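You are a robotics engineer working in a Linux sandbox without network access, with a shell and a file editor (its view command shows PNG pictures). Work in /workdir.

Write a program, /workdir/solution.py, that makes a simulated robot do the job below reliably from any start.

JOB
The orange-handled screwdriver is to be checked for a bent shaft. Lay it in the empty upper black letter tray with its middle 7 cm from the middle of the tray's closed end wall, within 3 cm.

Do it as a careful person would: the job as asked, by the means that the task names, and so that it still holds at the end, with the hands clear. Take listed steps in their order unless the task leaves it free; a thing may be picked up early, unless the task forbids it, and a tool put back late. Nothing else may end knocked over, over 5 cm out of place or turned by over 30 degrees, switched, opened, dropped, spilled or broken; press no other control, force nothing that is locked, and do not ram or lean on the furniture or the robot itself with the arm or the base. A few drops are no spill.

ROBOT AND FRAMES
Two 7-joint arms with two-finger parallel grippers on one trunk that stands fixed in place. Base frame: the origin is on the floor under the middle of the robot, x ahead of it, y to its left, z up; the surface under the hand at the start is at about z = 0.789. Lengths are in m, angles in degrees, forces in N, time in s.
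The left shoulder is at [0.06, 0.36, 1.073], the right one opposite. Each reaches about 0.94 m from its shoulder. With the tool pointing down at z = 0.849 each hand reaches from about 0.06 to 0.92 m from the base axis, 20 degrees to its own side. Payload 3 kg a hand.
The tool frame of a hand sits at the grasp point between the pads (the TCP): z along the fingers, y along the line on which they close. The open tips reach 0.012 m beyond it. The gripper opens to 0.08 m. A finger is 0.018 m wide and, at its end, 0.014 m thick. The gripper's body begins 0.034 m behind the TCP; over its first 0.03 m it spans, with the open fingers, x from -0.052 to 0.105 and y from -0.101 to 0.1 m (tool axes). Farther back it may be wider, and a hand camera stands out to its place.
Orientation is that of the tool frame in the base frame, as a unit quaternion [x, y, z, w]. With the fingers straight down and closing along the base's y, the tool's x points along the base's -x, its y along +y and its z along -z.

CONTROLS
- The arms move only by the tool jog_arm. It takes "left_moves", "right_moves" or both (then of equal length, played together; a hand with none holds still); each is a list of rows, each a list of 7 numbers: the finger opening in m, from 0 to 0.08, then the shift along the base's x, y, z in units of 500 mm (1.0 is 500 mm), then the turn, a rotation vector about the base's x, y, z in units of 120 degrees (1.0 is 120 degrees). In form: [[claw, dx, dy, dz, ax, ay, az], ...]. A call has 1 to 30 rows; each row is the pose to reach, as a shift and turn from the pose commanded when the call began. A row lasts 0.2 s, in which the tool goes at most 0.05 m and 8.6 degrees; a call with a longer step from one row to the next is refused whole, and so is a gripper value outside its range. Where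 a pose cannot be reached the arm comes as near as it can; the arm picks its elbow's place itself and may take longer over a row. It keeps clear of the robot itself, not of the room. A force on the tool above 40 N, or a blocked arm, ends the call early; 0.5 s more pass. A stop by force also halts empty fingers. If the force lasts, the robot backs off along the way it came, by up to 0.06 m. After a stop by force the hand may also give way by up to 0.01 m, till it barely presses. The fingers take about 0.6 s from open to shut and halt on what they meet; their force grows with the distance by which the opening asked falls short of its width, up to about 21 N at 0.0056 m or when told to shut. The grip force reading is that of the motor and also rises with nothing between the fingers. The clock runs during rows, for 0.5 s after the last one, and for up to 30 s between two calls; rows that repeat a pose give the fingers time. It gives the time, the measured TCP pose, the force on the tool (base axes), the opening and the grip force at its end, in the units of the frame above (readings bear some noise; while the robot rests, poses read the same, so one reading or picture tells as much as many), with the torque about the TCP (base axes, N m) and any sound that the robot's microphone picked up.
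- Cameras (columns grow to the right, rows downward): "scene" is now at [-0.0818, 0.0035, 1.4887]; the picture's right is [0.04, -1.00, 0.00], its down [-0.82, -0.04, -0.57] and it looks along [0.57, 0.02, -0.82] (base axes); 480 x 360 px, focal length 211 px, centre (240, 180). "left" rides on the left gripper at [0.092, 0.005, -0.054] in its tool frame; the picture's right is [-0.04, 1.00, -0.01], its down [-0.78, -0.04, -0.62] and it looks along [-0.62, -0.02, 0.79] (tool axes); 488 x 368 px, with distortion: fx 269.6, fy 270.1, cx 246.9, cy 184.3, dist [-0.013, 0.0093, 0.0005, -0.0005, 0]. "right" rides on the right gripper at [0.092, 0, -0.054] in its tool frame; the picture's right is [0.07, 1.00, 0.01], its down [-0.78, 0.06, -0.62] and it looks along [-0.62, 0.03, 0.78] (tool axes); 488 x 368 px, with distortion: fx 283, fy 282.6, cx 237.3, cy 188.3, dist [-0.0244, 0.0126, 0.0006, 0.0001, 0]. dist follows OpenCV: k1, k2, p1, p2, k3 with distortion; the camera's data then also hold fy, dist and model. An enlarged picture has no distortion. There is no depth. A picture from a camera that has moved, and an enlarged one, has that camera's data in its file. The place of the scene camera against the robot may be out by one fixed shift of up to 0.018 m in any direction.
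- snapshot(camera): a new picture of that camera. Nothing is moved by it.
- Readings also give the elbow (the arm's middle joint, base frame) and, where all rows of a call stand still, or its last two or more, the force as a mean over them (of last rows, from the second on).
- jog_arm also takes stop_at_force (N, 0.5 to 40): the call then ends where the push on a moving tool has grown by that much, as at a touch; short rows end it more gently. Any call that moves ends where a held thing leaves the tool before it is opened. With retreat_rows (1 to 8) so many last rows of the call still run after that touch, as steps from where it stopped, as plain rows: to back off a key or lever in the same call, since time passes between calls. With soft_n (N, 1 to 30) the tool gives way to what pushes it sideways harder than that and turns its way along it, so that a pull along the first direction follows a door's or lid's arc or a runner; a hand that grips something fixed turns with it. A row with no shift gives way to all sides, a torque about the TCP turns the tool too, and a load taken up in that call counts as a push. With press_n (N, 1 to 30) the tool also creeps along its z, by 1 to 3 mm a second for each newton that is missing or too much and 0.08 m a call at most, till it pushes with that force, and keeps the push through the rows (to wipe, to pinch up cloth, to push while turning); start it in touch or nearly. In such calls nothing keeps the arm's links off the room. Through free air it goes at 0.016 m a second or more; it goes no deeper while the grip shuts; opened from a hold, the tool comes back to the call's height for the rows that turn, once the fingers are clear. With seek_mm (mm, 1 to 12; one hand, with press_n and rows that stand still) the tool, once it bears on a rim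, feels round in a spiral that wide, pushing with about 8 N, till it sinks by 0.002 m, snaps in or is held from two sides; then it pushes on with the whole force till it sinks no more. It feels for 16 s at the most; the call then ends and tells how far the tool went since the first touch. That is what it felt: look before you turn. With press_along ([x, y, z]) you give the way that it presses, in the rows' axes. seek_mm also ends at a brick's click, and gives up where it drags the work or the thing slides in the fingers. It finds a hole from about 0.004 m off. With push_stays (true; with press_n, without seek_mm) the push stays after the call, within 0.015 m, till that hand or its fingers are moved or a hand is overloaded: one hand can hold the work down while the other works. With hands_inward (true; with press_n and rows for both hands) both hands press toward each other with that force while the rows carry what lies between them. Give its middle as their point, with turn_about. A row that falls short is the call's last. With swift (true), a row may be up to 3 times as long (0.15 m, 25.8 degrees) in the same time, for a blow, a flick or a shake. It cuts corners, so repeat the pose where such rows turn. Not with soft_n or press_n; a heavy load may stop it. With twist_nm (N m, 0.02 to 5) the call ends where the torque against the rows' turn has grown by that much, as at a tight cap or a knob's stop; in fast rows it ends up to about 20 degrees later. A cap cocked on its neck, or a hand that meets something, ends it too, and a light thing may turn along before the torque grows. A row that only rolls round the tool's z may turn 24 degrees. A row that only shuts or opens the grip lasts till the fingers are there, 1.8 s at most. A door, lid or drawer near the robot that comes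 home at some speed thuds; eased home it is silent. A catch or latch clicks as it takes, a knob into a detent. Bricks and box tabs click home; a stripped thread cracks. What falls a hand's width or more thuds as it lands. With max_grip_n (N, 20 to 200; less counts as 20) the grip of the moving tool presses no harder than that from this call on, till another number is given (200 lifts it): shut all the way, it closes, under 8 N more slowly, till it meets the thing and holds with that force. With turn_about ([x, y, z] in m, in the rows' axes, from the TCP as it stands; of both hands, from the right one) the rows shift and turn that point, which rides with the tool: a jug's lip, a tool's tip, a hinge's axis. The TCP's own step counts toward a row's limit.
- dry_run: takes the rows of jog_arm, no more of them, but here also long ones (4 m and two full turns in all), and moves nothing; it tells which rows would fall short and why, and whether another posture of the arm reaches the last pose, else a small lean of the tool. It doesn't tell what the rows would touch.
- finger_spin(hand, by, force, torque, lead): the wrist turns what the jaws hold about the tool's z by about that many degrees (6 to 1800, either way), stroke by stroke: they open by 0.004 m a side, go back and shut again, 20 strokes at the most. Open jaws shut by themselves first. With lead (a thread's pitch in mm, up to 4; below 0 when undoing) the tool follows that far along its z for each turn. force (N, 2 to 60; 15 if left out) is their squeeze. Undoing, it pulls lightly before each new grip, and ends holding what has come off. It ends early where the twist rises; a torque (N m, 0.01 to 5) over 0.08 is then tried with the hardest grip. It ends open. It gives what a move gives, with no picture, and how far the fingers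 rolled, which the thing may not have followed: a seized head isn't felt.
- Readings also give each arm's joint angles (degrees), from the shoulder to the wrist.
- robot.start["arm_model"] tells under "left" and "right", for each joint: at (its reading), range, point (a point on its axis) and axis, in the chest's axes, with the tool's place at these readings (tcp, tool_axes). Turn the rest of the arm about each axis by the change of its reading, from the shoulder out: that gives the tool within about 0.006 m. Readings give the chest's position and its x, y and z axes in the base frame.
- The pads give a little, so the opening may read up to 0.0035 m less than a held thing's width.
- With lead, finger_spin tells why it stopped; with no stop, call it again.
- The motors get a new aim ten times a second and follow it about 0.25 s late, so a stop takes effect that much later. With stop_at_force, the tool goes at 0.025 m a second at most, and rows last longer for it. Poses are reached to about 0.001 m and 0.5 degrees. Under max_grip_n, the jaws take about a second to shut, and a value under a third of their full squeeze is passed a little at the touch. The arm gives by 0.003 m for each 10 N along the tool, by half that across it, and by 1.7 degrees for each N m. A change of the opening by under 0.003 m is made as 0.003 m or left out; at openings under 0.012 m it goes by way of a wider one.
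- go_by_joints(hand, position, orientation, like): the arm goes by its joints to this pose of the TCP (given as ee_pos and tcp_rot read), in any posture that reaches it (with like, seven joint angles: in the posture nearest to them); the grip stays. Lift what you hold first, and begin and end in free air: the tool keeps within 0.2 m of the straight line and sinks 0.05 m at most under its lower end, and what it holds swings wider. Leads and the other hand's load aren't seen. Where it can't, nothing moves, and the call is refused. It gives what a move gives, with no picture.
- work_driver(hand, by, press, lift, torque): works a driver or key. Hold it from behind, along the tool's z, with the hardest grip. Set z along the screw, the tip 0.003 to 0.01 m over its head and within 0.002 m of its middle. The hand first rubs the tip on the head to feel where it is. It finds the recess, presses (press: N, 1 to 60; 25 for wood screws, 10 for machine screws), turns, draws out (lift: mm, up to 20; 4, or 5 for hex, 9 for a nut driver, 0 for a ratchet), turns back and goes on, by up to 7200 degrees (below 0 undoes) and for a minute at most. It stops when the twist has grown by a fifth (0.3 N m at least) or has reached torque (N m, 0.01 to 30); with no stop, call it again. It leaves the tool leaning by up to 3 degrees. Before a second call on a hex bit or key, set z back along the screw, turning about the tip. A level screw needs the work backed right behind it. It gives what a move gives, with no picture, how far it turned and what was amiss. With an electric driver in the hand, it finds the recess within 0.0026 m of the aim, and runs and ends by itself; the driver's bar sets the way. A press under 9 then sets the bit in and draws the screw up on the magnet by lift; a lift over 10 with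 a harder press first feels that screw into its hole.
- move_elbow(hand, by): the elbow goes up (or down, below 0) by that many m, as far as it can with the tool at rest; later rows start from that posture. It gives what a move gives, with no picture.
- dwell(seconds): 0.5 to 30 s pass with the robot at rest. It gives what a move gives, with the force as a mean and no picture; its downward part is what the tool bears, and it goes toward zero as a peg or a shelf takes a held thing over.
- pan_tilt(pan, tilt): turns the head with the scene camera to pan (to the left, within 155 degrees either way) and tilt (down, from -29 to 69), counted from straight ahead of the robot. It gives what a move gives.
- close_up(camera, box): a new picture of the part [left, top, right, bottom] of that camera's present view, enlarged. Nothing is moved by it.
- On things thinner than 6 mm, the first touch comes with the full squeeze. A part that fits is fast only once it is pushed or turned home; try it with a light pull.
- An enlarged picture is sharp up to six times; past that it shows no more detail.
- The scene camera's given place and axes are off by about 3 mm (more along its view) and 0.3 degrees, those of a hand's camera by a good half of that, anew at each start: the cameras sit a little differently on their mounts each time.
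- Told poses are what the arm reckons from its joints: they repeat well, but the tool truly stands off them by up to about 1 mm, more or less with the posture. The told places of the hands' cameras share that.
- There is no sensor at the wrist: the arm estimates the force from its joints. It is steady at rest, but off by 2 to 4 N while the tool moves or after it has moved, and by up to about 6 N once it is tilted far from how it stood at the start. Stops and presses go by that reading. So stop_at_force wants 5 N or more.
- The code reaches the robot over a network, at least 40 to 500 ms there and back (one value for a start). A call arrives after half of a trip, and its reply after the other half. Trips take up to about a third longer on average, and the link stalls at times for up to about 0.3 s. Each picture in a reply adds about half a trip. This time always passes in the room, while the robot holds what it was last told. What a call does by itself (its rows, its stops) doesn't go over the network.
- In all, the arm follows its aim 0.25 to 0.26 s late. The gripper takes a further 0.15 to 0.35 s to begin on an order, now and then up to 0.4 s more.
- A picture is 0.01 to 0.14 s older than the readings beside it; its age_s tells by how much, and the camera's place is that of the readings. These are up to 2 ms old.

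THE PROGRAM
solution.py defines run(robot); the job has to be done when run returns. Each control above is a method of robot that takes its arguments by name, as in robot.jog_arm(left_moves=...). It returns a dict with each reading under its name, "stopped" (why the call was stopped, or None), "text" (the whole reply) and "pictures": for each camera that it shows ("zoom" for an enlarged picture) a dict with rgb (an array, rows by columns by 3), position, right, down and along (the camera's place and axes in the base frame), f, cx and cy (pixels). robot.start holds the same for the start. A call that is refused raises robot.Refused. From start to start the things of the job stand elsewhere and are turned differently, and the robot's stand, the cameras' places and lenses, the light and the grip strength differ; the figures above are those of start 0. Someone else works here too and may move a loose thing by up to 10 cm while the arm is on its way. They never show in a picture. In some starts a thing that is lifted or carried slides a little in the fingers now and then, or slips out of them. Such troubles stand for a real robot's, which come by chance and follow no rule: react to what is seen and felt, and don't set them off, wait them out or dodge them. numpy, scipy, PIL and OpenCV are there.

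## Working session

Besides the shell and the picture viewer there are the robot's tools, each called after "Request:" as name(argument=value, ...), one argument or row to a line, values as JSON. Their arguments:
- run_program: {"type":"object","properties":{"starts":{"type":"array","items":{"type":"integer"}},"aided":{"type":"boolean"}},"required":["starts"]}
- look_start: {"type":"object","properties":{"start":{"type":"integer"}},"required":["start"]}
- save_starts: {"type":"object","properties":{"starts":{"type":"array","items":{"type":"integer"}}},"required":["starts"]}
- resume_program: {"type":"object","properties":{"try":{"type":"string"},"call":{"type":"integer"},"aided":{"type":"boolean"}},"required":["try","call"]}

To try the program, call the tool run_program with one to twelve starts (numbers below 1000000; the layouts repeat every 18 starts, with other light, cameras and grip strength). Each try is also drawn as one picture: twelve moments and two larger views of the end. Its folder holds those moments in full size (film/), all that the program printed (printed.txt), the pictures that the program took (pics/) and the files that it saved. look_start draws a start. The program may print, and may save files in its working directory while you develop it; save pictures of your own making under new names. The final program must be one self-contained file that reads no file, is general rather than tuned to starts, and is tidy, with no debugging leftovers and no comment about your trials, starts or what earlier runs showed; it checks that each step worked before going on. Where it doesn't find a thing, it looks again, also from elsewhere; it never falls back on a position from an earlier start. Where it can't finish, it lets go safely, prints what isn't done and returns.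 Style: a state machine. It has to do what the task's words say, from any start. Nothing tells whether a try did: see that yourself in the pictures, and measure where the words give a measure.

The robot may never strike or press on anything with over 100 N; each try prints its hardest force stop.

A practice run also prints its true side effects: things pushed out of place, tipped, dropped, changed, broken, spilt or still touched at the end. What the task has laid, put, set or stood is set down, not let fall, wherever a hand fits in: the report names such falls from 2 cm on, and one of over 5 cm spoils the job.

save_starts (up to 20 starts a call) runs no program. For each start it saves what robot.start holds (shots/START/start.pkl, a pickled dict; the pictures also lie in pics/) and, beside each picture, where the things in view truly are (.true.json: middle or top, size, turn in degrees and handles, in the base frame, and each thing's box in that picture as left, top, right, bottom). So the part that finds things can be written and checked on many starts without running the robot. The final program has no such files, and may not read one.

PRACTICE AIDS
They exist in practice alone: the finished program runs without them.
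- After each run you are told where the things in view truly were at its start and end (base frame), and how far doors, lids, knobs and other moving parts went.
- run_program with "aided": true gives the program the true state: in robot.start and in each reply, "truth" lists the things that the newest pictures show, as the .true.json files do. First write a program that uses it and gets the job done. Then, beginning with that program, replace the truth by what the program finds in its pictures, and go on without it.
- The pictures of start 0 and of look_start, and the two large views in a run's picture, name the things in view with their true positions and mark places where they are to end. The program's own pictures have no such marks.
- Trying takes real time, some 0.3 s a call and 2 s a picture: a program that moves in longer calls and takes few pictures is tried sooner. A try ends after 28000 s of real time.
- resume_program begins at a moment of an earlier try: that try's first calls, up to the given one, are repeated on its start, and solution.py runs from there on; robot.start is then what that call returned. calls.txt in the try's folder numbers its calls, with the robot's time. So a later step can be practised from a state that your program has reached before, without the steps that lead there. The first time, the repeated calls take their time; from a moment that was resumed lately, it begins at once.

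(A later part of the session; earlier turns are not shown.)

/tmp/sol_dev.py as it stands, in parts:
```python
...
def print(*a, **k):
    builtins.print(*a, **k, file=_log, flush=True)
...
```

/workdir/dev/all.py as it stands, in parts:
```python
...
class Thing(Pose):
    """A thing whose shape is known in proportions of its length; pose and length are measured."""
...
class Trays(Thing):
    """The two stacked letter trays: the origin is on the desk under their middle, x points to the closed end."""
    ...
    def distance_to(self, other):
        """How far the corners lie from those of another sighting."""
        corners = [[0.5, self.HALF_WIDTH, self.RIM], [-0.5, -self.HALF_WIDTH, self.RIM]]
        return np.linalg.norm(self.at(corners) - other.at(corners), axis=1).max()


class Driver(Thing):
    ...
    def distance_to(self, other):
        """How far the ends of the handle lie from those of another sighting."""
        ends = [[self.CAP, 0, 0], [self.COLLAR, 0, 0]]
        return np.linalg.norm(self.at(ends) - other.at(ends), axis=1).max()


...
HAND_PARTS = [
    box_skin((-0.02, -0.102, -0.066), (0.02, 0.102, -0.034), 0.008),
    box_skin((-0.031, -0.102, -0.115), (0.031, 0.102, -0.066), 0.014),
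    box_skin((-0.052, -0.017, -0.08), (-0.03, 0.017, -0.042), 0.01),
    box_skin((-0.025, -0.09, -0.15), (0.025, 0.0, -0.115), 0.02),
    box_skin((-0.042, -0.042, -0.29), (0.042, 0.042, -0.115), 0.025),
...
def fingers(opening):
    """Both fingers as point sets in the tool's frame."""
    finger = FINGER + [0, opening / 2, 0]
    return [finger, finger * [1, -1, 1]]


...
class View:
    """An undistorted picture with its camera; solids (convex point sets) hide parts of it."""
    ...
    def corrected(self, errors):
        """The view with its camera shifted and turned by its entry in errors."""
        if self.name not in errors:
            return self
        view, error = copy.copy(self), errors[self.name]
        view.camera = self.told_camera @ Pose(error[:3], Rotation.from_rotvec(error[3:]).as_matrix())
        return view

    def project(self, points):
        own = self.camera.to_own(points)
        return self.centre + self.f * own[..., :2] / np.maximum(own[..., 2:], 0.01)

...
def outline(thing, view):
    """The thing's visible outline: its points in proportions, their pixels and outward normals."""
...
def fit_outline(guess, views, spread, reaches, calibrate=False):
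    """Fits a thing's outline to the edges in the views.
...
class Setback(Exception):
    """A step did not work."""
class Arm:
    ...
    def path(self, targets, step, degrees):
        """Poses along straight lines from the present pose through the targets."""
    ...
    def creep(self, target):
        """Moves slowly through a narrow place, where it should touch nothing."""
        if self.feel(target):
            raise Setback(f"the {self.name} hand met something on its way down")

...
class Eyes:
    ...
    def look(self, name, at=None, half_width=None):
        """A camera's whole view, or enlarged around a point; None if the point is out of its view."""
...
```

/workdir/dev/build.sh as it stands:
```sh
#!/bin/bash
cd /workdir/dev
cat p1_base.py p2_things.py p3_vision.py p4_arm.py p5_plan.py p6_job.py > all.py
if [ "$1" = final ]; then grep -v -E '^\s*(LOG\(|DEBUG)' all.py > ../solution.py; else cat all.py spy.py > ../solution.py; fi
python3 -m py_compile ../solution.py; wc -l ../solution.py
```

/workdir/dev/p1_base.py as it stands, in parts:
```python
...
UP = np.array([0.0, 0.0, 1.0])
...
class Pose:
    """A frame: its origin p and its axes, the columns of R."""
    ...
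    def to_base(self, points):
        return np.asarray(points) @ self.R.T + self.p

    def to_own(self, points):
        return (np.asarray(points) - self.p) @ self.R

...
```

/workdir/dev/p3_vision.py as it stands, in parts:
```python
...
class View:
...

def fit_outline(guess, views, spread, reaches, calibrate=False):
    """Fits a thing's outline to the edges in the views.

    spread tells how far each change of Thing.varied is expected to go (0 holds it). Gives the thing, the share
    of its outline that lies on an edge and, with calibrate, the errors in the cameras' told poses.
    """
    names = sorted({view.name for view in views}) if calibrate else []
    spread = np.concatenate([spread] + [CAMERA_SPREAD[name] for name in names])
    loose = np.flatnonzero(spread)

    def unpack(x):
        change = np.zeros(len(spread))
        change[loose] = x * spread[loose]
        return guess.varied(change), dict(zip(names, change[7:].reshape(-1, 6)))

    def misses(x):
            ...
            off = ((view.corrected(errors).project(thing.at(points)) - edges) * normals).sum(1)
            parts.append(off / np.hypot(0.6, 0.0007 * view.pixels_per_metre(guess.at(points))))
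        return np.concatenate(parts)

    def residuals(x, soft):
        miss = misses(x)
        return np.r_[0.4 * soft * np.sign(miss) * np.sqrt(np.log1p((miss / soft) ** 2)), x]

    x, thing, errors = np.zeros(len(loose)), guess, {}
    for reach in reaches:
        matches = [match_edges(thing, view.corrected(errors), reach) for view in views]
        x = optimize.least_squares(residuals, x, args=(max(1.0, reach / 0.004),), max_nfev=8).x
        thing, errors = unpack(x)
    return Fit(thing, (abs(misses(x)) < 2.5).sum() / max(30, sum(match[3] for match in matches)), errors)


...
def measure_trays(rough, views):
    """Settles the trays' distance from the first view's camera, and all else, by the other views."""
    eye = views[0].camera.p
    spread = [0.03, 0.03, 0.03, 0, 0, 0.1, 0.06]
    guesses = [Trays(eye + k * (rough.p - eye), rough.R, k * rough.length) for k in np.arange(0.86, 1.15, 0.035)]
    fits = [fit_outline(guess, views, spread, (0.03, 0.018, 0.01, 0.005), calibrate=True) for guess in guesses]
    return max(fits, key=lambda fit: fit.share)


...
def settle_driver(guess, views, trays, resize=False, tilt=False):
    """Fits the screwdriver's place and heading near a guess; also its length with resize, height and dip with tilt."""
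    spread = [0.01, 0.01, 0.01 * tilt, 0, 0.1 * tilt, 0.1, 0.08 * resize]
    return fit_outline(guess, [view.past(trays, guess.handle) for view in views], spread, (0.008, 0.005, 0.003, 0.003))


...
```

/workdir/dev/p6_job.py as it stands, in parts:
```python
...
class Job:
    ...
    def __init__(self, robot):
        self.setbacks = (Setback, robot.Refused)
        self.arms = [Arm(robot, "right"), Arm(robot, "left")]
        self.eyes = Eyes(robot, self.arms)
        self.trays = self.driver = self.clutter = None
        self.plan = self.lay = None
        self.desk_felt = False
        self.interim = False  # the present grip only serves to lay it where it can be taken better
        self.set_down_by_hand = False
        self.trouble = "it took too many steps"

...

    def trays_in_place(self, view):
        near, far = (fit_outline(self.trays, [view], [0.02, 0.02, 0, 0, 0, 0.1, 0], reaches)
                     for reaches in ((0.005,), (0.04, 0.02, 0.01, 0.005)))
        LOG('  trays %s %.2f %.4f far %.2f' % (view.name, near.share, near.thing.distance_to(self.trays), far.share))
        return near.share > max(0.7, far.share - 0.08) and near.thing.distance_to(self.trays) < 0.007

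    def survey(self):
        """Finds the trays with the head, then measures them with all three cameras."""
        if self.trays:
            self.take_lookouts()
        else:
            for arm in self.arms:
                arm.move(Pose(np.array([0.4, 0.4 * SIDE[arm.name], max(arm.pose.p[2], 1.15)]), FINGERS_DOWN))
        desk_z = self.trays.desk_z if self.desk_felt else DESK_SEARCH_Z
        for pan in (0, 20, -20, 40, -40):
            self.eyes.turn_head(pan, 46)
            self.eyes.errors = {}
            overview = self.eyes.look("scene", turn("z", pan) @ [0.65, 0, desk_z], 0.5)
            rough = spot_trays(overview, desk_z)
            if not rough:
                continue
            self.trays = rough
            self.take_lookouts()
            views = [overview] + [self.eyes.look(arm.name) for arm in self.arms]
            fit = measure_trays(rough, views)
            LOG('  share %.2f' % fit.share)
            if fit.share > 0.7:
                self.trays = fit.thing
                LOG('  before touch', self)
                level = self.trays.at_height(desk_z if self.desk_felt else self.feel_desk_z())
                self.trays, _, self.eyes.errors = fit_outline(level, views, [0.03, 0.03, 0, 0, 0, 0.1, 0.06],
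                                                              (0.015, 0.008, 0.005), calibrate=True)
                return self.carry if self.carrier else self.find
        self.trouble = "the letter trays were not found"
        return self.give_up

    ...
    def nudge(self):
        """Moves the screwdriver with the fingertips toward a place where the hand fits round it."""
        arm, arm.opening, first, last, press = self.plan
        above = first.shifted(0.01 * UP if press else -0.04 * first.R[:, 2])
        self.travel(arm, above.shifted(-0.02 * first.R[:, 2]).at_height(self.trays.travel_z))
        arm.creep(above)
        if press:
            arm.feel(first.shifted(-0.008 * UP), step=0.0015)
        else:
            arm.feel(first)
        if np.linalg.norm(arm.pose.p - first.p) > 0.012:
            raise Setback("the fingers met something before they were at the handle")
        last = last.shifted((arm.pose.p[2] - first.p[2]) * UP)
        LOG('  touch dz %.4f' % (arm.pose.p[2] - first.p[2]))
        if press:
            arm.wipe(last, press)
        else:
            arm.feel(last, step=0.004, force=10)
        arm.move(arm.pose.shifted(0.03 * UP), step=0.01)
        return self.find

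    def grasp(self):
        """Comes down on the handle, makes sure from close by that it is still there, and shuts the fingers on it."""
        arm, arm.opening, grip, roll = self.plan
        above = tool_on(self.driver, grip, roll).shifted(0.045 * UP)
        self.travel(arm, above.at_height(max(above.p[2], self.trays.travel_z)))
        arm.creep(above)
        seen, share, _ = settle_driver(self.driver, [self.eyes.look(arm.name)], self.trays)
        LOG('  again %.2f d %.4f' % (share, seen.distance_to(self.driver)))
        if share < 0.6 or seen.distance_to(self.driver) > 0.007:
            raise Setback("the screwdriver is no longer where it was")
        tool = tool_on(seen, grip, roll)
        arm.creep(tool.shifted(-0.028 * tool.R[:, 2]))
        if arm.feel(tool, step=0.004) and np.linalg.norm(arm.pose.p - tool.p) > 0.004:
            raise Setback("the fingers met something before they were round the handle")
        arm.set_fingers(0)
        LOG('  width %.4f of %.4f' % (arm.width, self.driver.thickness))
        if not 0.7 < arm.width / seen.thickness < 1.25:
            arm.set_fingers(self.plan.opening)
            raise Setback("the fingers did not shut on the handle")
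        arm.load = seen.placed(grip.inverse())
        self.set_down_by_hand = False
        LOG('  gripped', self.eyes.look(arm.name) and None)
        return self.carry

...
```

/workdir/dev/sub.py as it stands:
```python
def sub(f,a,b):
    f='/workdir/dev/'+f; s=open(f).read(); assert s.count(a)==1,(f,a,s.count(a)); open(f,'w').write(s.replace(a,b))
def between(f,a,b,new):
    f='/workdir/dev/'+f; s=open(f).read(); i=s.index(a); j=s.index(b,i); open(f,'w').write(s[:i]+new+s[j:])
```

```bash
cd /workdir; for d in runs/013_*; do echo "== $d"; grep -E '^choose|^nudge|^grasp.*interim 1|^[a-zA-Z_]*: |posture|dz|short|Trace|Error|Not done|^survey t=[1-9]|before touch' $d/log.txt | grep -v '^left_' | cut -c1-140 | head -16; done; head -40 runs/013_start8/log.txt | cut -c1-200
```

```text
== runs/013_start12
  before touch t=14 p=4 trayerr [-1.7  0.5 -2.5] -0.6 L1
choose t=41 p=7 drverr [-3.3  0.9 -3.2] -0.1 L-1 dip 3 at [-0.055 -0.209  0.013] yaw 9
nudge t=41 p=7 right press 0 op 0.053 lean 0 go [ 0.    -0.041  0.   ]
  touch dz 0.0003
choose t=70 p=10 drverr [-3.2  2.1 -3.2] 2.2 L-1 dip 3 at [-0.054 -0.241  0.013] yaw 12
carry: the screwdriver slipped out of the fingers
choose t=99 p=15 drverr [-2.6  2.1  3.8] 0.6 L-1 dip 3 at [-0.058 -0.195  0.013] yaw -2
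nudge t=99 p=15 right press 0 op 0.053 lean 10 go [ 0.    -0.049 -0.001]
  touch dz -0.0001
choose t=128 p=18 drverr [-2.6  0.2  3.8] -1.2 L-1 dip 3 at [-0.057 -0.232  0.013] yaw 1
  dz 0.0002
  posture [-105.1   56.3  127.2  148.9  -32.8   58.5  -14.7] -> [54.8, -41.6, -36.4, 150.6, -9.4, 51.2, -32.6]
Done: the screwdriver lies in the upper tray, 0.3 cm from the place asked for.
== runs/013_start14
  before touch t=13 p=4 trayerr [-2.2  1.4 -0.9] -0.1 L0
choose t=37 p=7 drverr [-0.7  1.5 -2.7] 0.5 L-1 dip 3 at [ 0.15  -0.259  0.017] yaw -15
  dz 0.0008
Done: the screwdriver lies in the upper tray, 0.4 cm from the place asked for.
== runs/013_start15
  before touch t=11 p=4 trayerr [-0.4 -0.2  1.8] -0.2 L-2
choose t=35 p=7 drverr [-0.5  0.8 -2. ] -0.2 L-2 dip 3 at [ 0.02  -0.188  0.015] yaw -0
nudge t=35 p=7 right press 0 op 0.060 lean 25 go [-0.007 -0.067 -0.003]
  touch dz -0.0003
choose t=62 p=10 drverr [ 1.9  3.  -2.2] 2.0 L-2 dip 3 at [-0.053 -0.179  0.015] yaw -62
grasp t=62 p=10 right rev 0 pitch 40 roll 0 op 0.058 interim 1
carry: the screwdriver slipped out of the fingers
choose t=92 p=15 drverr [ 2.2  4.4 -2.2] 3.1 L-2 dip 3 at [-0.054 -0.255  0.015] yaw -29
  dz 0.0007
Done: the screwdriver lies in the upper tray, 0.4 cm from the place asked for.
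== runs/013_start2
  before touch t=15 p=4 trayerr [-3.4 -2.   0.4] 0.2 L-2
choose t=43 p=7 drverr [-3.7  0.6 -3.9] -0.3 L-1 dip 3 at [-0.094 -0.328  0.017] yaw -5
grasp: the screwdriver is no longer where it was
choose t=65 p=11 drverr [-2.9  1.2  4.9] 0.7 L-1 dip 3 at [-0.114 -0.259  0.016] yaw -6
  dz 0.0010
Done: the screwdriver lies in the upper tray, 0.5 cm from the place asked for.
== runs/013_start3
  before touch t=12 p=4 trayerr [-1.7 -0.6 -1.4] -0.0 L0
choose t=35 p=7 drverr [-3.4 -1.1 -3.2] -1.0 L-2 dip 3 at [-0.143 -0.196  0.015] yaw 12
nudge t=35 p=7 right press 0 op 0.080 lean 0 go [-0.002 -0.07   0.   ]
  touch dz 0.0004
choose t=62 p=10 drverr [-3.  -0.4 -3.3] 0.2 L-2 dip 3 at [-0.11  -0.274  0.015] yaw 4
carry: the screwdriver slipped out of the fingers
choose t=87 p=15 drverr [-3.  -0.2 -3.3] 0.6 L-2 dip 3 at [-0.111 -0.269  0.015] yaw 8
  dz 0.0003
Done: the screwdriver lies in the upper tray, 0.7 cm from the place asked for.
== runs/013_start52
  before touch t=12 p=4 trayerr [ 0.6 -0.3 -0.6] -0.2 L-1
choose t=35 p=7 drverr [-1.2  0.3 -2.4] 0.4 L-1 dip 3 at [ 0.133 -0.304  0.016] yaw 6
  dz 0.0030
Done: the screwdriver lies in the upper tray, 0.1 cm from the place asked for.
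== runs/013_start7
  before touch t=12 p=4 trayerr [-1.7  1.7 -4.4] -0.3 L-1
choose t=35 p=7 drverr [-2.5  1.4 -3. ] -0.8 L-3 dip 3 at [-0.005 -0.257  0.015] yaw 5
  dz 0.0010
Done: the screwdriver lies in the upper tray, 0.2 cm from the place asked for.
== runs/013_start8
  before touch t=13 p=4 trayerr [-0.6 -0.6  0.9] -0.3 L-2
survey t=30 p=5
  before touch t=32 p=9 trayerr [-0.5 -0.6  1. ] -0.3 L-2
survey t=32 p=10
  before touch t=36 p=14 trayerr [-0.5 -0.6  1.1] -0.3 L-2
survey t=36 p=15
  before touch t=40 p=19 trayerr [-0.1 -0.6  0.4] -0.3 L-1
survey t=40 p=20
  before touch t=44 p=24 trayerr [-0.3 -0.6  0.7] -0.3 L-1
survey t=44 p=25
  before touch t=49 p=29 trayerr [-0.5 -0.6  1.1] -0.3 L-2
survey t=49 p=30
  before touch t=53 p=34 trayerr [-0.5 -0.6  1.1] -0.3 L-2
survey t=53 p=35
  before touch t=57 p=39 trayerr [-0.5 -0.6  1.1] -0.3 L-2
survey t=57 p=40
== runs/013_start9
  before touch t=13 p=4 trayerr [-1.  -0.8 -2.3] 0.3 L-1
choose t=38 p=7 drverr [-3.5 -0.9 -2.3] -0.6 L-2 dip 3 at [-0.119 -0.288  0.015] yaw 17
  dz 0.0014
Done: the screwdriver lies in the upper tray, 0.6 cm from the place asked for.
    T 0.0 start cross screw [0.558, -0.196, 0.754] -23.0 0 [[24, 170, 246], [78, 194, 247]] 0.08
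    T 0.0 start upper lette [0.593, 0.057, 0.825] -6.0 0
    T 0.0 start keyboard [0.543, -0.516, 0.75] -95.0 0
survey t=0 p=0
  share 0.97
  before touch t=13 p=4 trayerr [-0.6 -0.6  0.9] -0.3 L-2
    STOP 25.2 stopped in row 16 (left hand): force [1.3, 1.3, 0.6] 0.08
find t=25 p=4 trayerr [-0.9 -0.6  1.5] -0.3 L-2
  trays scene 0.86 0.0004 far 0.99
survey t=30 p=5
  share 0.98
  before touch t=32 p=9 trayerr [-0.5 -0.6  1. ] -0.3 L-2
find t=32 p=9 trayerr [-0.7 -0.6  1.5] -0.3 L-2
  trays scene 0.85 0.0005 far 0.99
survey t=32 p=10
  share 0.97
  before touch t=36 p=14 trayerr [-0.5 -0.6  1.1] -0.3 L-2
find t=36 p=14 trayerr [-0.7 -0.6  1.5] -0.3 L-2
  trays scene 0.85 0.0006 far 0.99
survey t=36 p=15
  share 0.97
  before touch t=40 p=19 trayerr [-0.1 -0.6  0.4] -0.3 L-1
find t=40 p=19 trayerr [-0.7 -0.6  1.5] -0.3 L-2
  trays scene 0.86 0.0006 far 0.99
survey t=40 p=20
  share 0.98
  before touch t=44 p=24 trayerr [-0.3 -0.6  0.7] -0.3 L-1
find t=44 p=24 trayerr [-0.7 -0.6  1.5] -0.3 L-2
  trays scene 0.86 0.0005 far 1.00
survey t=44 p=25
  share 0.97
  before touch t=49 p=29 trayerr [-0.5 -0.6  1.1] -0.3 L-2
find t=49 p=29 trayerr [-0.7 -0.6  1.5] -0.3 L-2
  trays scene 0.86 0.0006 far 0.99
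survey t=49 p=30
  share 0.98
  before touch t=53 p=34 trayerr [-0.5 -0.6  1.1] -0.3 L-2
find t=53 p=34 trayerr [-0.8 -0.6  1.5] -0.3 L-2
  trays scene 0.85 0.0007 far 0.99
survey t=53 p=35
```

View /workdir/runs/013_start8/film.png

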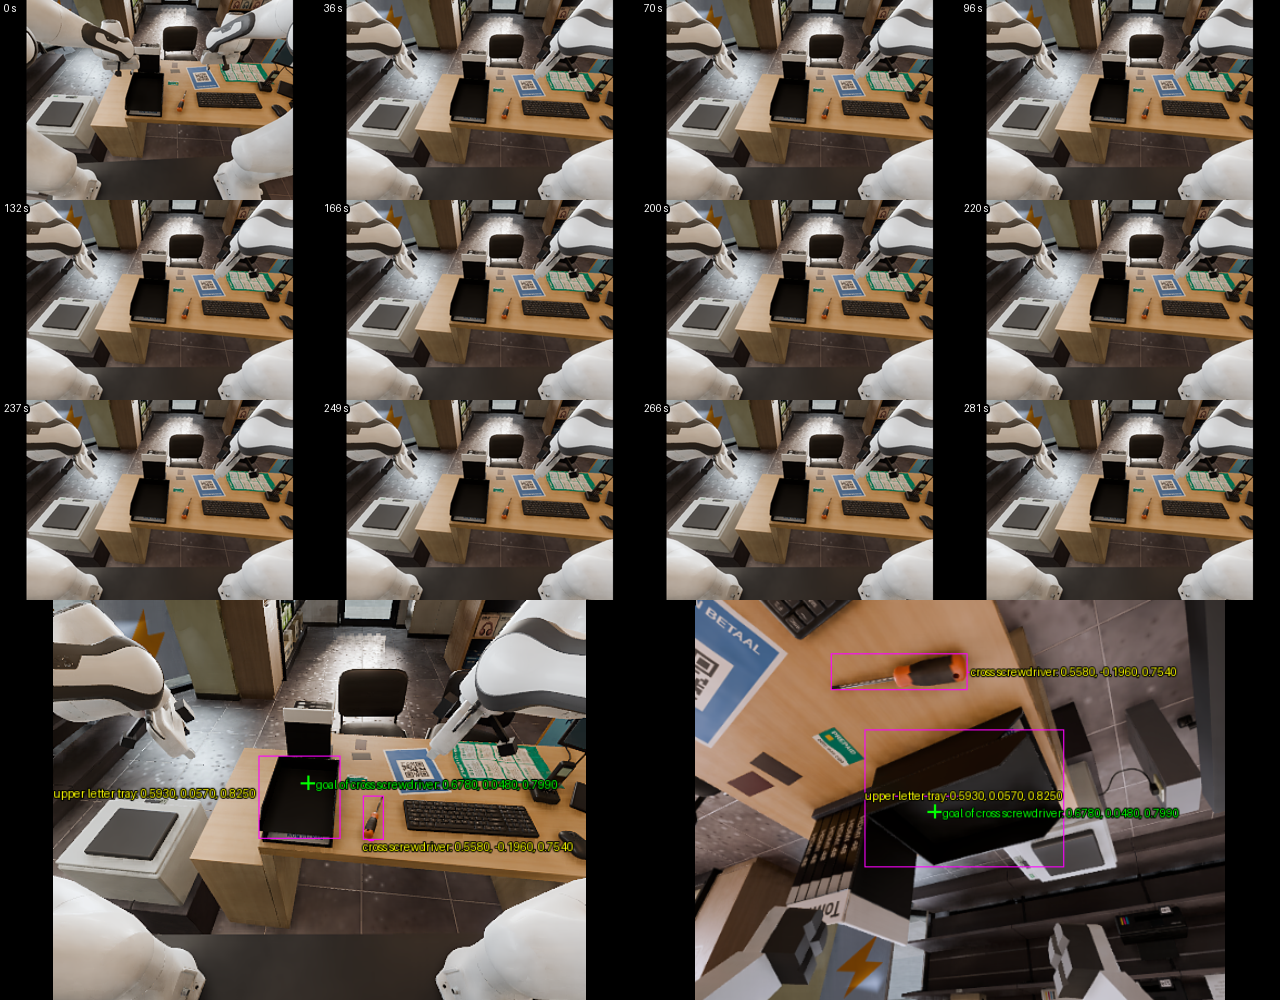

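```bash
cd /workdir; sed -n 8,60p runs/013_start15/log.txt | cut -c1-170; cat > dev/tt.py <<'EOF'
import pickle,sys
exec(''.join(open(f'/workdir/dev/{n}.py').read() for n in ('p1_base','p2_things','p3_vision','p4_arm','p5_plan')))
def LOG(*a): pass
def load(run):
    return pickle.load(open(f'/workdir/runs/{run}/pics.pkl','rb'))
def view_of(p):
    r=p['reading']; solids=[]
    for a in ('right','left'):
        pose=Pose(np.array(r[a+'_ee_pos']),Rotation.from_quat(r[a+'_tcp_rot']).as_matrix())
        solids+=[pose.to_base(part) for part in fingers(r[a+'_grip_width'])+(HAND_PARTS[:1] if a==p['camera'] else HAND_PARTS)]
    return View(p['camera'],p,solids).corrected(p['state'][2])
def draw(view,things,scale=2):
    im=cv2.resize(view.rgb[:,:,::-1].astype(np.uint8),None,fx=scale,fy=scale,interpolation=cv2.INTER_CUBIC)
    for t,c in zip(things,[(0,255,0),(0,0,255),(255,255,0)]):
        for q in outline(t,view)[1]: cv2.circle(im,tuple(((q+.5)*scale).round().astype(int).tolist()),1,c,-1)
    return im
if __name__=='__main__':
    p=load('013_start8')[4]; v=view_of(p); tr=Trays(*p['state'][0])
    near, far = (fit_outline(tr, [v], [0.02, 0.02, 0, 0, 0, 0.1, 0], reaches) for reaches in ((0.005,), (0.04, 0.02, 0.01, 0.005)))
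    print(near.share,far.share,near.thing.distance_to(tr),far.thing.distance_to(tr),tr.to_own(far.thing.p))
    im=draw(v,[near.thing,far.thing],4); c=(v.project(tr.p+.05*UP)*4).astype(int)
    cv2.imwrite('/workdir/dev/a.png',im[max(0,c[1]-350):c[1]+350,max(0,c[0]-350):c[0]+350])
EOF
python3 dev/tt.py
```

```text
find t=25 p=4 trayerr [ 0.2 -0.2  0. ] -0.2 L-1
  trays scene 1.00 0.0001 far 1.00
  driver share 0.98 L 0.201 -> 0.199
choose t=35 p=7 drverr [-0.5  0.8 -2. ] -0.2 L-2 dip 3 at [ 0.02  -0.188  0.015] yaw -0
nudge t=35 p=7 right press 0 op 0.060 lean 25 go [-0.007 -0.067 -0.003]
    T 44.8 jog_arm cross screw [0.631, -0.142, 0.749] 0.0 0 [[39, 16, 48], [45, 71, 46]] 0.06
    T 46.0 jog_arm cross screw [0.606, -0.141, 0.749] -1.0 0 [[37, 40, 33], [42, 96, 31]] 0.06
  touch dz -0.0003
    T 52.3 jog_arm cross screw [0.589, -0.174, 0.749] -64.0 22 [[3, 54, 6], [-44, 84, 6]] 0.06
find t=54 p=7 trayerr [ 0.2 -0.2  0. ] -0.2 L-1
  trays scene 1.00 0.0003 far 1.00
  driver share 0.97 L 0.199 -> 0.199
choose t=62 p=10 drverr [ 1.9  3.  -2.2] 2.0 L-2 dip 3 at [-0.053 -0.179  0.015] yaw -62
grasp t=62 p=10 right rev 0 pitch 40 roll 0 op 0.058 interim 1
  again 0.99 d 0.0008
  width 0.0322 of 0.0321
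  gripped
carry t=79 p=12
    T 80.8 jog_arm cross screw [0.589, -0.174, 0.903] -64.0 22 [[-39, -2, -28], [3, 0, 9]] 0.0322
    T 82.9 jog_arm cross screw [0.603, -0.228, 0.749] -32.0 56 [[-145, -35, 91], [-98, -38, 119]] 0.0
    STOP 82.9 stopped in row 8 (right hand): the held thing left the tool; the commanded pose is now the measured one [1.9, 4.1, -1.4] 0.0
    SND heard: thud
carry: the screwdriver slipped out of the fingers
recover t=83 p=12
find t=83 p=12 trayerr [ 0.2 -0.2  0. ] -0.2 L-1
  trays scene 1.00 0.0002 far 1.00
  driver share 0.98 L 0.199 -> 0.199
choose t=92 p=15 drverr [ 2.2  4.4 -2.2] 3.1 L-2 dip 3 at [-0.054 -0.255  0.015] yaw -29
grasp t=92 p=15 right rev 0 pitch 5 roll 0 op 0.058 interim 0
  again 0.98 d 0.0002
  width 0.0322 of 0.0321
  gripped
carry t=106 p=17
    T 108.2 jog_arm cross screw [0.601, -0.23, 0.901] -32.0 65 [[-50, -4, 1], [5, -1, 4]] 0.0322
    T 111.5 jog_arm cross screw [0.716, 0.035, 0.901] -64.0 73 [[-51, -4, 1], [5, -1, 4]] 0.0322
  slide [(0, 69), (-1, 70), (10, 62), (-15, 23), (13, 65), (-23, 22), (20, 36)]
  trays left 0.94 0.0004 far 0.94
set_down t=112 p=19
    T 115.9 jog_arm cross screw [0.716, 0.036, 0.817] -65.0 73 [[-50, -4, 1], [5, 0, 4]] 0.0322
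    T 119.1 jog_arm cross screw [0.716, 0.035, 0.81] -65.0 73 [[-51, -4, 1], [4, -1, 5]] 0.0322
    STOP 119.1 stopped in row 13 (right hand): force [0.0, 2.2, -3.5] 0.0322
  dz 0.0007
find t=122 p=19 trayerr [-0.8 -0.2  0. ] -0.2 L-1
  trays scene 1.00 0.0001 far 1.00
  driver share 0.90 L 0.199 -> 0.199
finish t=132 p=22 drverr [ 4.7  4.8 -2.1] 4.7 L-2 dip 3 at [0.054 0.045 0.076] yaw -61
Done: the screwdriver lies in the upper tray, 0.4 cm from the place asked for.
0.8592057761732852 0.9929078014184397 0.00038891992679634024 0.012551784798802182 [ 0.01243827 -0.00016795  0.        ]
```

View /workdir/dev/a.png

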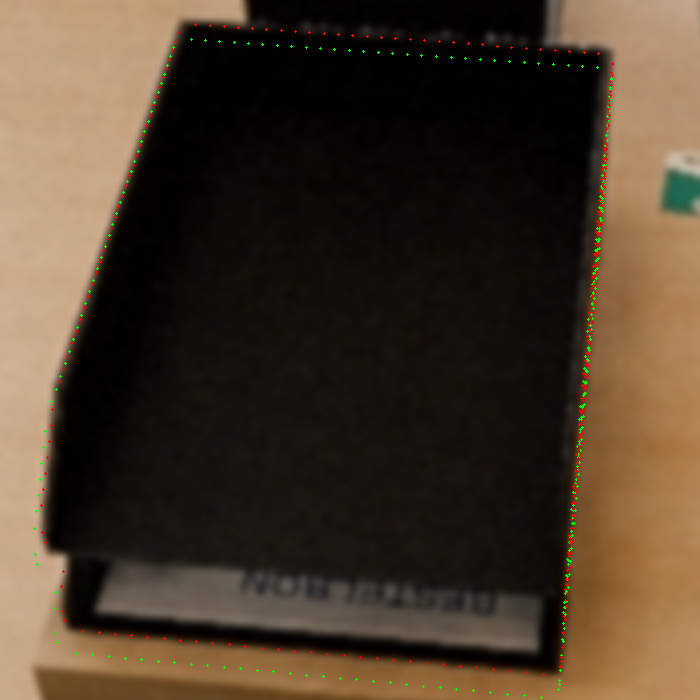

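```bash
cd /workdir/dev; cat > /tmp/e.py <<'EOF'
import sys; sys.path.insert(0,'/workdir/dev')
from sub import *
sub('p3_vision.py','def fit_outline(guess, views, spread, reaches, calibrate=False):','def fit_outline(guess, views, spread, reaches, errors=None):')
sub('p3_vision.py','''    spread tells how far each change of Thing.varied is expected to go (0 holds it). Gives the thing, the share
    of its outline that lies on an edge and, with calibrate, the errors in the cameras' told poses.
    """
    names = sorted({view.name for view in views}) if calibrate else []
    spread''','''    spread tells how far each change of Thing.varied is expected to go (0 holds it). errors holds a first guess
    for each camera whose told pose is to be corrected too. Gives the thing, the share of its outline that lies
    on an edge and the cameras' errors.
    """
    names = list(errors or {})
    spread''')
sub('p3_vision.py','''    x, thing, errors = np.zeros(len(loose)), guess, {}
''','''    x = np.concatenate([np.zeros(7)] + [errors[name] for name in names])[loose] / spread[loose]
    thing, errors = unpack(x)
''')
sub('p3_vision.py','''    fits = [fit_outline(guess, views, spread, (0.03, 0.018, 0.01, 0.005), calibrate=True) for guess in guesses]
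''','''    errors = {view.name: np.zeros(6) for view in views}
    fits = [fit_outline(guess, views, spread, (0.03, 0.018, 0.01, 0.005), errors) for guess in guesses]
''')
sub('p6_job.py','''(0.015, 0.008, 0.005), calibrate=True)
''','''(0.015, 0.008, 0.005), fit.errors)
                self.just_surveyed = True
''')
between('p6_job.py','    def trays_in_place(self, view):','    def survey','''    def trays_in_place(self, view):
        """Whether the view shows the trays where they were measured."""
        if self.just_surveyed:
            self.just_surveyed = False
            return True
        near, far = (fit_outline(self.trays, [view], [0.02, 0.02, 0, 0, 0, 0.1, 0], reaches)
                     for reaches in ((0.005,), (0.04, 0.02, 0.01, 0.005)))
        best = far if far.share > near.share + 0.08 else near
        LOG('  trays %s %.2f %.4f far %.2f' % (view.name, near.share, near.thing.distance_to(self.trays), far.share))
        return best.share > 0.7 and best.thing.distance_to(self.trays) < 0.007

    def driver_in_place(self, arm):
        """The screwdriver as the hand's camera shows it from close by; a setback if it seems to have been moved."""
        seen, share, _ = settle_driver(self.driver, [self.eyes.look(arm.name)], self.trays)
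        LOG('  again %.2f d %.4f' % (share, seen.distance_to(self.driver)))
        doubted, self.doubted = self.doubted, None
        if share > 0.6 and seen.distance_to(self.driver) < 0.007:
            return seen
        if doubted and doubted.distance_to(self.driver) < 0.005:
            return self.driver
        self.doubted = self.driver
        raise Setback("the screwdriver is no longer where it was")

''')
sub('p6_job.py','''        seen, share, _ = settle_driver(self.driver, [self.eyes.look(arm.name)], self.trays)
        LOG('  again %.2f d %.4f' % (share, seen.distance_to(self.driver)))
        if share < 0.6 or seen.distance_to(self.driver) > 0.007:
            raise Setback("the screwdriver is no longer where it was")
        tool =''','''        seen = self.driver_in_place(arm)
        tool =''')
sub('p6_job.py','''        arm.creep(above)
        if press:
''','''        arm.creep(above)
        self.driver_in_place(arm)
        if press:
''')
sub('p6_job.py','''        self.desk_felt = False
''','''        self.doubted = None  # the sighting that the last close look did not bear out
        self.desk_felt = self.just_surveyed = False
''')
EOF
python3 /tmp/e.py && ./build.sh; for g in 0.005 0.002 0.0; do sed -i "s/^GRIP_DEPTH = .*/GRIP_DEPTH = $g/" p5_plan.py; echo depth $g; python3 t7.py | head -18 | cut -c1-50 | paste - - - ; done; sed -i "s/^GRIP_DEPTH = .*/GRIP_DEPTH = 0.005/" p5_plan.py; cd ..; grep -h -B3 'left the tool;' runs/01[13]_*/log.txt | cut -c1-130
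```

```text
1350 ../solution.py
depth 0.005
0 pick right rev 0 pitch 10 roll 8 op 0.060 1.9	1 nudge right op 0.080 lean 18 h -0.007 go [ 0.018	2 pick right rev 0 pitch 5 roll 0 op 0.062 0.9
3 nudge right op 0.059 lean 30 h -0.007 go [-0.003	4 pick right rev 1 pitch 0 roll 0 op 0.057 1.2	5 pick right rev 0 pitch 5 roll 0 op 0.056 1.7
6 nudge right op 0.058 lean 0 h -0.007 go [-0.001 	7 pick right rev 1 pitch 0 roll -8 op 0.059 1.3	8 pick right rev 0 pitch 5 roll 0 op 0.061 1.1
9 pick right rev 0 pitch 5 roll 0 op 0.058 1.3	10 pick right rev 0 pitch 5 roll 0 op 0.059 1.2	11 pick right rev 0 pitch 5 roll 0 op 0.044 1.3
12 nudge right op 0.053 lean 0 h -0.006 go [ 0.001	13 pick right rev 0 pitch 5 roll 0 op 0.062 1.0	14 pick right rev 0 pitch 5 roll 0 op 0.062 0.6
15 nudge right op 0.060 lean 25 h -0.007 go [-0.00	16 pick right rev 1 pitch -5 roll 0 op 0.060 0.3	17 pick right rev 0 pitch 0 roll 8 op 0.057 0.6
depth 0.002
0 pick right rev 1 pitch 0 roll 8 op 0.060 1.6	1 nudge right op 0.080 lean 18 h -0.007 go [ 0.018	2 pick right rev 0 pitch 5 roll 0 op 0.062 1.1
3 nudge right op 0.059 lean 30 h -0.007 go [-0.003	4 pick right rev 0 pitch 0 roll 0 op 0.057 1.3	5 pick right rev 0 pitch 0 roll 0 op 0.056 1.7
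6 nudge right op 0.058 lean 0 h -0.007 go [-0.001 	7 pick right rev 0 pitch 0 roll 0 op 0.045 1.7	8 pick right rev 1 pitch 0 roll 0 op 0.061 1.4
9 pick right rev 0 pitch 0 roll 0 op 0.058 1.6	10 pick right rev 0 pitch 0 roll 0 op 0.059 1.5	11 pick right rev 0 pitch 0 roll 0 op 0.044 1.6
12 nudge right op 0.053 lean 0 h -0.006 go [ 0.001	13 pick right rev 0 pitch 5 roll 0 op 0.062 1.3	14 pick right rev 0 pitch 5 roll 0 op 0.062 0.7
15 nudge right op 0.060 lean 25 h -0.007 go [-0.00	16 pick right rev 1 pitch -5 roll 0 op 0.060 0.3	17 pick right rev 0 pitch 0 roll 8 op 0.043 0.6
depth 0.0
0 nudge right op 0.063 lean 0 h -0.007 go [ 0.003 	1 nudge right op 0.080 lean 18 h -0.007 go [ 0.018	2 pick right rev 1 pitch 0 roll 0 op 0.062 0.6
3 nudge right op 0.059 lean 30 h -0.007 go [-0.003	4 nudge right op 0.058 lean 0 h -0.007 go [-0.004 	5 nudge right op 0.056 lean 0 h -0.006 go [ 0.    
6 nudge right op 0.058 lean 0 h -0.007 go [-0.001 	7 nudge right op 0.020 lean 0 h -0.007 go [0.002 0	8 pick right rev 0 pitch 5 roll 0 op 0.061 0.9
9 nudge right op 0.059 lean 0 h -0.007 go [-0.001 	10 nudge right op 0.061 lean 0 h -0.007 go [0.002 	11 nudge right op 0.060 lean 0 h -0.007 go [0.001 
12 nudge right op 0.053 lean 0 h -0.006 go [ 0.001	13 pick right rev 1 pitch 0 roll 0 op 0.062 0.8	14 pick right rev 1 pitch 0 roll 0 op 0.062 0.5
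15 nudge right op 0.060 lean 25 h -0.007 go [-0.00	16 nudge right op 0.020 lean 0 h -0.007 go [-0.003	17 nudge right op 0.020 lean 0 h -0.007 go [ 0.004
  width 0.0336 of 0.0338
  gripped
carry t=59 p=9
    STOP 60.8 stopped in row 4 (right hand): the held thing left the tool; the commanded pose is now the measured one [-0.8, -2.1,
--
  gripped
carry t=79 p=12
    T 81.0 jog_arm cross screw [0.752, -0.202, 0.75] 2.0 43 [[-56, 14, 98], [0, 11, 101]] 0.0
    STOP 81.0 stopped in row 6 (right hand): the held thing left the tool; the commanded pose is now the measured one [0.6, -0.1, 
--
carry t=62 p=9
    T 65.1 jog_arm cross screw [0.869, -0.104, 0.969] 5.0 11 [[-72, 0, 9], [-13, 0, 9]] 0.0323
    T 67.5 jog_arm cross screw [0.781, -0.07, 0.817] 7.0 15 [[-88, -47, 166], [-31, -31, 164]] 0.0
    STOP 67.5 stopped in row 9 (right hand): the held thing left the tool; the commanded pose is now the measured one [0.7, 0.0, 0
--
  gripped
carry t=86 p=12
    T 88.6 jog_arm cross screw [0.602, -0.082, 0.702] -2.0 173 [[-50, 36, 86], [-4, 47, 80]] 0.0
    STOP 88.6 stopped in row 5 (right hand): the held thing left the tool; the commanded pose is now the measured one [0.3, 0.0, -
--
carry t=79 p=12
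    T 80.8 jog_arm cross screw [0.589, -0.174, 0.903] -64.0 22 [[-39, -2, -28], [3, 0, 9]] 0.0322
    T 82.9 jog_arm cross screw [0.603, -0.228, 0.749] -32.0 56 [[-145, -35, 91], [-98, -38, 119]] 0.0
    STOP 82.9 stopped in row 8 (right hand): the held thing left the tool; the commanded pose is now the measured one [1.9, 4.1, -
--
  gripped
carry t=76 p=12
    T 78.2 jog_arm cross screw [0.576, -0.195, 0.809] 8.0 0 [[-63, 8, 130], [-9, 6, 136]] 0.0
    STOP 78.2 stopped in row 8 (right hand): the held thing left the tool; the commanded pose is now the measured one [-0.1, -0.7,
```

```bash
cd /workdir/dev; sed -i "s/^GRIP_DEPTH = .*/GRIP_DEPTH = 0.002/" p5_plan.py; ./build.sh; cat > log.sh <<'EOF'
#!/bin/bash
for d in $(ls -d /workdir/runs/$1_*); do echo "== ${d##*/}"; grep -E '^choose|^nudge|^grasp.*interim 1|^[a-zA-Z_]*: |posture|short|Trace|Error|Not done|^survey t=[1-9]|again 0.[0-7]' $d/log.txt | grep -v '^left_' | cut -c1-${2:-110} | head -${3:-14}; done
EOF
```

```text
1350 ../solution.py
```

Request:
run_program(
  starts=[8,3,12,33],
  aided=true,
)

```text
start 8: the program ran to its end; ended at 84 s after 43 calls; force stops 0; side effects: none; picture: runs/014_start8/film.png
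truly, at the start (base frame, m): cross screwdriver middle [0.558, -0.196, 0.754], turned -23.0 degrees; upper letter tray inside top [0.593, 0.057, 0.799], turned -6.0 degrees; upper letter tray middle [0.593, 0.057, 0.825], turned -6.0 degrees; lower letter tray middle [0.593, 0.057, 0.767], turned -6.0 degrees; order form middle [0.593, 0.057, 0.741], its own corners [[0.726, -0.06, 0.741], [0.749, 0.143, 0.741], [0.461, 0.175, 0.741], [0.438, -0.029, 0.741]], 100% lying open; HDMI cable box middle [0.81, 0.038, 0.864], turned 84.0 degrees; keyboard middle [0.543, -0.516, 0.75], turned -95.0 degrees; HDMI cable box middle [0.838, 0.035, 0.864], turned 84.0 degrees; HDMI cable box middle [0.866, 0.032, 0.864], turned 84.0 degrees; cable display middle [0.875, 0.028, 0.884], turned 84.0 degrees; payment leaflet middle [0.817, -0.399, 0.738], its own corners [[0.968, -0.492, 0.738], [0.955, -0.288, 0.738], [0.666, -0.307, 0.738], [0.679, -0.511, 0.738]], 100% lying open; HDMI cable box middle [0.894, 0.029, 0.864], turned 84.0 degrees; prepaid card middle [0.753, -0.151, 0.738], turned 80.0 degrees; HDMI cable box middle [0.923, 0.026, 0.864], turned 84.0 degrees; HDMI cable box middle [0.951, 0.022, 0.864], turned 84.0 degrees
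truly, at the end (base frame, m): cross screwdriver middle [0.675, 0.047, 0.815], turned -67.0 degrees; upper letter tray inside top [0.593, 0.057, 0.799], turned -6.0 degrees; upper letter tray middle [0.593, 0.057, 0.825], turned -6.0 degrees

start 3: the program ran to its end; ended at 215 s after 110 calls; force stops 0; side effects: none; picture: runs/014_start3/film.png
truly, at the start (base frame, m): cross screwdriver middle [0.547, -0.117, 0.809], turned 12.0 degrees; upper letter tray inside top [0.646, 0.063, 0.859], turned -2.0 degrees; upper letter tray middle [0.646, 0.063, 0.887], turned -2.0 degrees; lower letter tray middle [0.646, 0.063, 0.825], turned -2.0 degrees; order form middle [0.646, 0.063, 0.797], its own corners [[0.796, -0.051, 0.797], [0.804, 0.166, 0.798], [0.496, 0.177, 0.798], [0.488, -0.041, 0.797]], 100% lying open; HDMI cable box middle [0.916, 0.064, 0.929], turned 61.0 degrees; HDMI cable box middle [0.942, 0.05, 0.929], turned 61.0 degrees; keyboard middle [0.614, -0.559, 0.807], turned -94.0 degrees; cable display middle [0.976, 0.028, 0.949], turned 61.0 degrees; HDMI cable box middle [0.969, 0.035, 0.929], turned 61.0 degrees; HDMI cable box middle [0.995, 0.02, 0.929], turned 61.0 degrees; HDMI cable box middle [1.021, 0.005, 0.929], turned 61.0 degrees
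truly, at the end (base frame, m): cross screwdriver middle [0.738, 0.065, 0.874], turned 55.0 degrees; upper letter tray inside top [0.645, 0.064, 0.859], turned -2.0 degrees; upper letter tray middle [0.645, 0.064, 0.887], turned -2.0 degrees

start 12: the program ran to its end; ended at 120 s after 57 calls; force stops 0; side effects: none; picture: runs/014_start12/film.png
truly, at the start (base frame, m): cross screwdriver middle [0.605, -0.086, 0.709], turned 9.0 degrees; upper letter tray inside top [0.613, 0.116, 0.754], turned 1.0 degrees; upper letter tray middle [0.613, 0.116, 0.778], turned 1.0 degrees; lower letter tray middle [0.613, 0.116, 0.723], turned 1.0 degrees; order form middle [0.613, 0.116, 0.699], its own corners [[0.751, 0.021, 0.699], [0.749, 0.214, 0.699], [0.476, 0.212, 0.699], [0.477, 0.018, 0.698]], 100% lying open; HDMI cable box middle [0.888, 0.128, 0.815], turned 68.0 degrees; keyboard middle [0.593, -0.408, 0.708], turned -73.0 degrees; HDMI cable box middle [0.913, 0.118, 0.815], turned 68.0 degrees; cable display middle [0.92, 0.113, 0.834], turned 68.0 degrees; HDMI cable box middle [0.938, 0.108, 0.815], turned 68.0 degrees; HDMI cable box middle [0.963, 0.098, 0.815], turned 68.0 degrees; HDMI cable box middle [0.987, 0.088, 0.815], turned 68.0 degrees; prepaid card middle [0.824, -0.068, 0.696], turned 15.0 degrees
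truly, at the end (base frame, m): cross screwdriver middle [0.678, 0.122, 0.767], turned 63.0 degrees; upper letter tray inside top [0.61, 0.119, 0.754], turned 0.0 degrees; upper letter tray middle [0.61, 0.119, 0.778], turned 0.0 degrees

start 33: the program ran to its end; ended at 135 s after 72 calls; force stops 0; side effects: none; picture: runs/014_start33/film.png
truly, at the start (base frame, m): cross screwdriver middle [0.691, -0.143, 0.749], turned 0.0 degrees; upper letter tray inside top [0.639, 0.047, 0.796], turned -6.0 degrees; upper letter tray middle [0.639, 0.047, 0.822], turned -6.0 degrees; order form middle [0.639, 0.047, 0.738], its own corners [[0.772, -0.07, 0.737], [0.794, 0.133, 0.738], [0.507, 0.164, 0.738], [0.485, -0.039, 0.737]], 100% lying open; lower letter tray middle [0.639, 0.047, 0.763], turned -6.0 degrees; keyboard middle [0.591, -0.52, 0.747], turned -93.0 degrees; payment leaflet middle [0.863, -0.408, 0.735], its own corners [[1.014, -0.5, 0.735], [1.001, -0.297, 0.735], [0.713, -0.316, 0.735], [0.726, -0.519, 0.735]], 100% lying open; HDMI cable box middle [0.912, 0.036, 0.861], turned 67.0 degrees; prepaid card middle [0.836, -0.117, 0.735], turned -136.0 degrees; top-up card middle [0.893, -0.193, 0.735], turned 111.0 degrees; HDMI cable box middle [0.938, 0.025, 0.861], turned 67.0 degrees
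truly, at the end (base frame, m): cross screwdriver middle [0.724, 0.036, 0.808], turned 56.0 degrees; upper letter tray inside top [0.639, 0.047, 0.796], turned -6.0 degrees; upper letter tray middle [0.639, 0.047, 0.822], turned -6.0 degrees
```

```bash
cd /workdir; dev/log.sh 014; grep -h -E 'again|slide' runs/014_*/log.txt
```

```text
== 014_start12
choose t=40 p=7 drverr [-3.4  0.9 -3.2] -0.1 L-1 dip 3 at [-0.055 -0.208  0.013] yaw 9
nudge t=40 p=7 right press 0 op 0.053 lean 0 go [ 0.    -0.041  0.   ]
choose t=70 p=11 drverr [-2.9  1.3 -3.2] 0.9 L-1 dip 3 at [-0.054 -0.241  0.013] yaw 10
Done: the screwdriver lies in the upper tray, 0.8 cm from the place asked for.
== 014_start3
choose t=34 p=7 drverr [-3.3 -1.  -3.3] -1.0 L-2 dip 3 at [-0.143 -0.196  0.015] yaw 12
nudge t=34 p=7 right press 0 op 0.058 lean 30 go [-0.003 -0.072 -0.003]
  again 0.35 d 0.0127
nudge: the screwdriver is no longer where it was
choose t=55 p=11 drverr [-3.2 -0.7 -3.4] -0.2 L-2 dip 3 at [-0.12  -0.25   0.015] yaw 6
carry: the screwdriver slipped out of the fingers
choose t=81 p=16 drverr [-1.8  1.7 -2.4] 1.3 L-2 dip 3 at [-0.122 -0.156  0.015] yaw -16
nudge t=81 p=16 right press 8 op 0.013 lean 40 go [-0.001 -0.032  0.001]
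  short [-0.004 -0.    -0.008] clock: 102.8
choose t=114 p=20 drverr [-3.7  0.7 -2.4] 1.5 L-2 dip 3 at [-0.117 -0.191  0.015] yaw 13
nudge t=114 p=20 right press 0 op 0.080 lean 18 go [ 0.018 -0.076 -0.002]
choose t=144 p=24 drverr [-8.  -2.4 -2.5] 0.2 L-2 dip 3 at [-0.092 -0.253  0.014] yaw 57
grasp: the screwdriver is no longer where it was
choose t=166 p=28 drverr [-8.1 -1.4 -2.5] 0.5 L-2 dip 3 at [-0.092 -0.252  0.014] yaw 57
== 014_start33
choose t=35 p=7 drverr [-1.8  1.7 -2.2] -0.0 L-2 dip 3 at [ 0.02  -0.187  0.015] yaw -0
nudge t=35 p=7 right press 0 op 0.060 lean 25 go [-0.007 -0.067 -0.003]
choose t=63 p=11 drverr [-1.7  2.7 -2.4] 2.1 L-2 dip 3 at [ 0.021 -0.246  0.015] yaw -3
carry: the screwdriver slipped out of the fingers
choose t=90 p=16 drverr [-3.6  1.6  0.6] 3.9 L-2 dip 3 at [ 0.061 -0.308  0.015] yaw 46
Done: the screwdriver lies in the upper tray, 0.2 cm from the place asked for.
== 014_start8
choose t=34 p=7 drverr [-0.9  0.2 -2.8] -0.1 L0 dip 3 at [-0.061 -0.238  0.016] yaw -23
Done: the screwdriver lies in the upper tray, 0.3 cm from the place asked for.
  again 0.95 d 0.0036
  again 0.91 d 0.0009
  slide [(-3, 26), (-4, 26), (3, 20), (-16, 6), (22, 26), (-24, 21), (26, 23)]
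  again 0.35 d 0.0127
  again 0.95 d 0.0013
  again 0.85 d 0.0065
  again 0.99 d 0.0032
  again 0.96 d 0.0080
  again 0.94 d 0.0074
  slide [(2, 75), (-3, 53), (2, 76), (-14, 36), (14, 75), (-23, 28), (21, 64)]
  again 0.95 d 0.0034
  again 0.92 d 0.0009
  again 0.90 d 0.0003
  slide [(-1, 76), (-1, 81), (-1, 80), (-17, 11), (15, 20), (-24, 1), (21, 56)]
  again 0.98 d 0.0003
  slide [(-1, 100), (-3, 84), (5, 74), (-15, 93), (19, 47), (-21, 76), (24, 28)]
```

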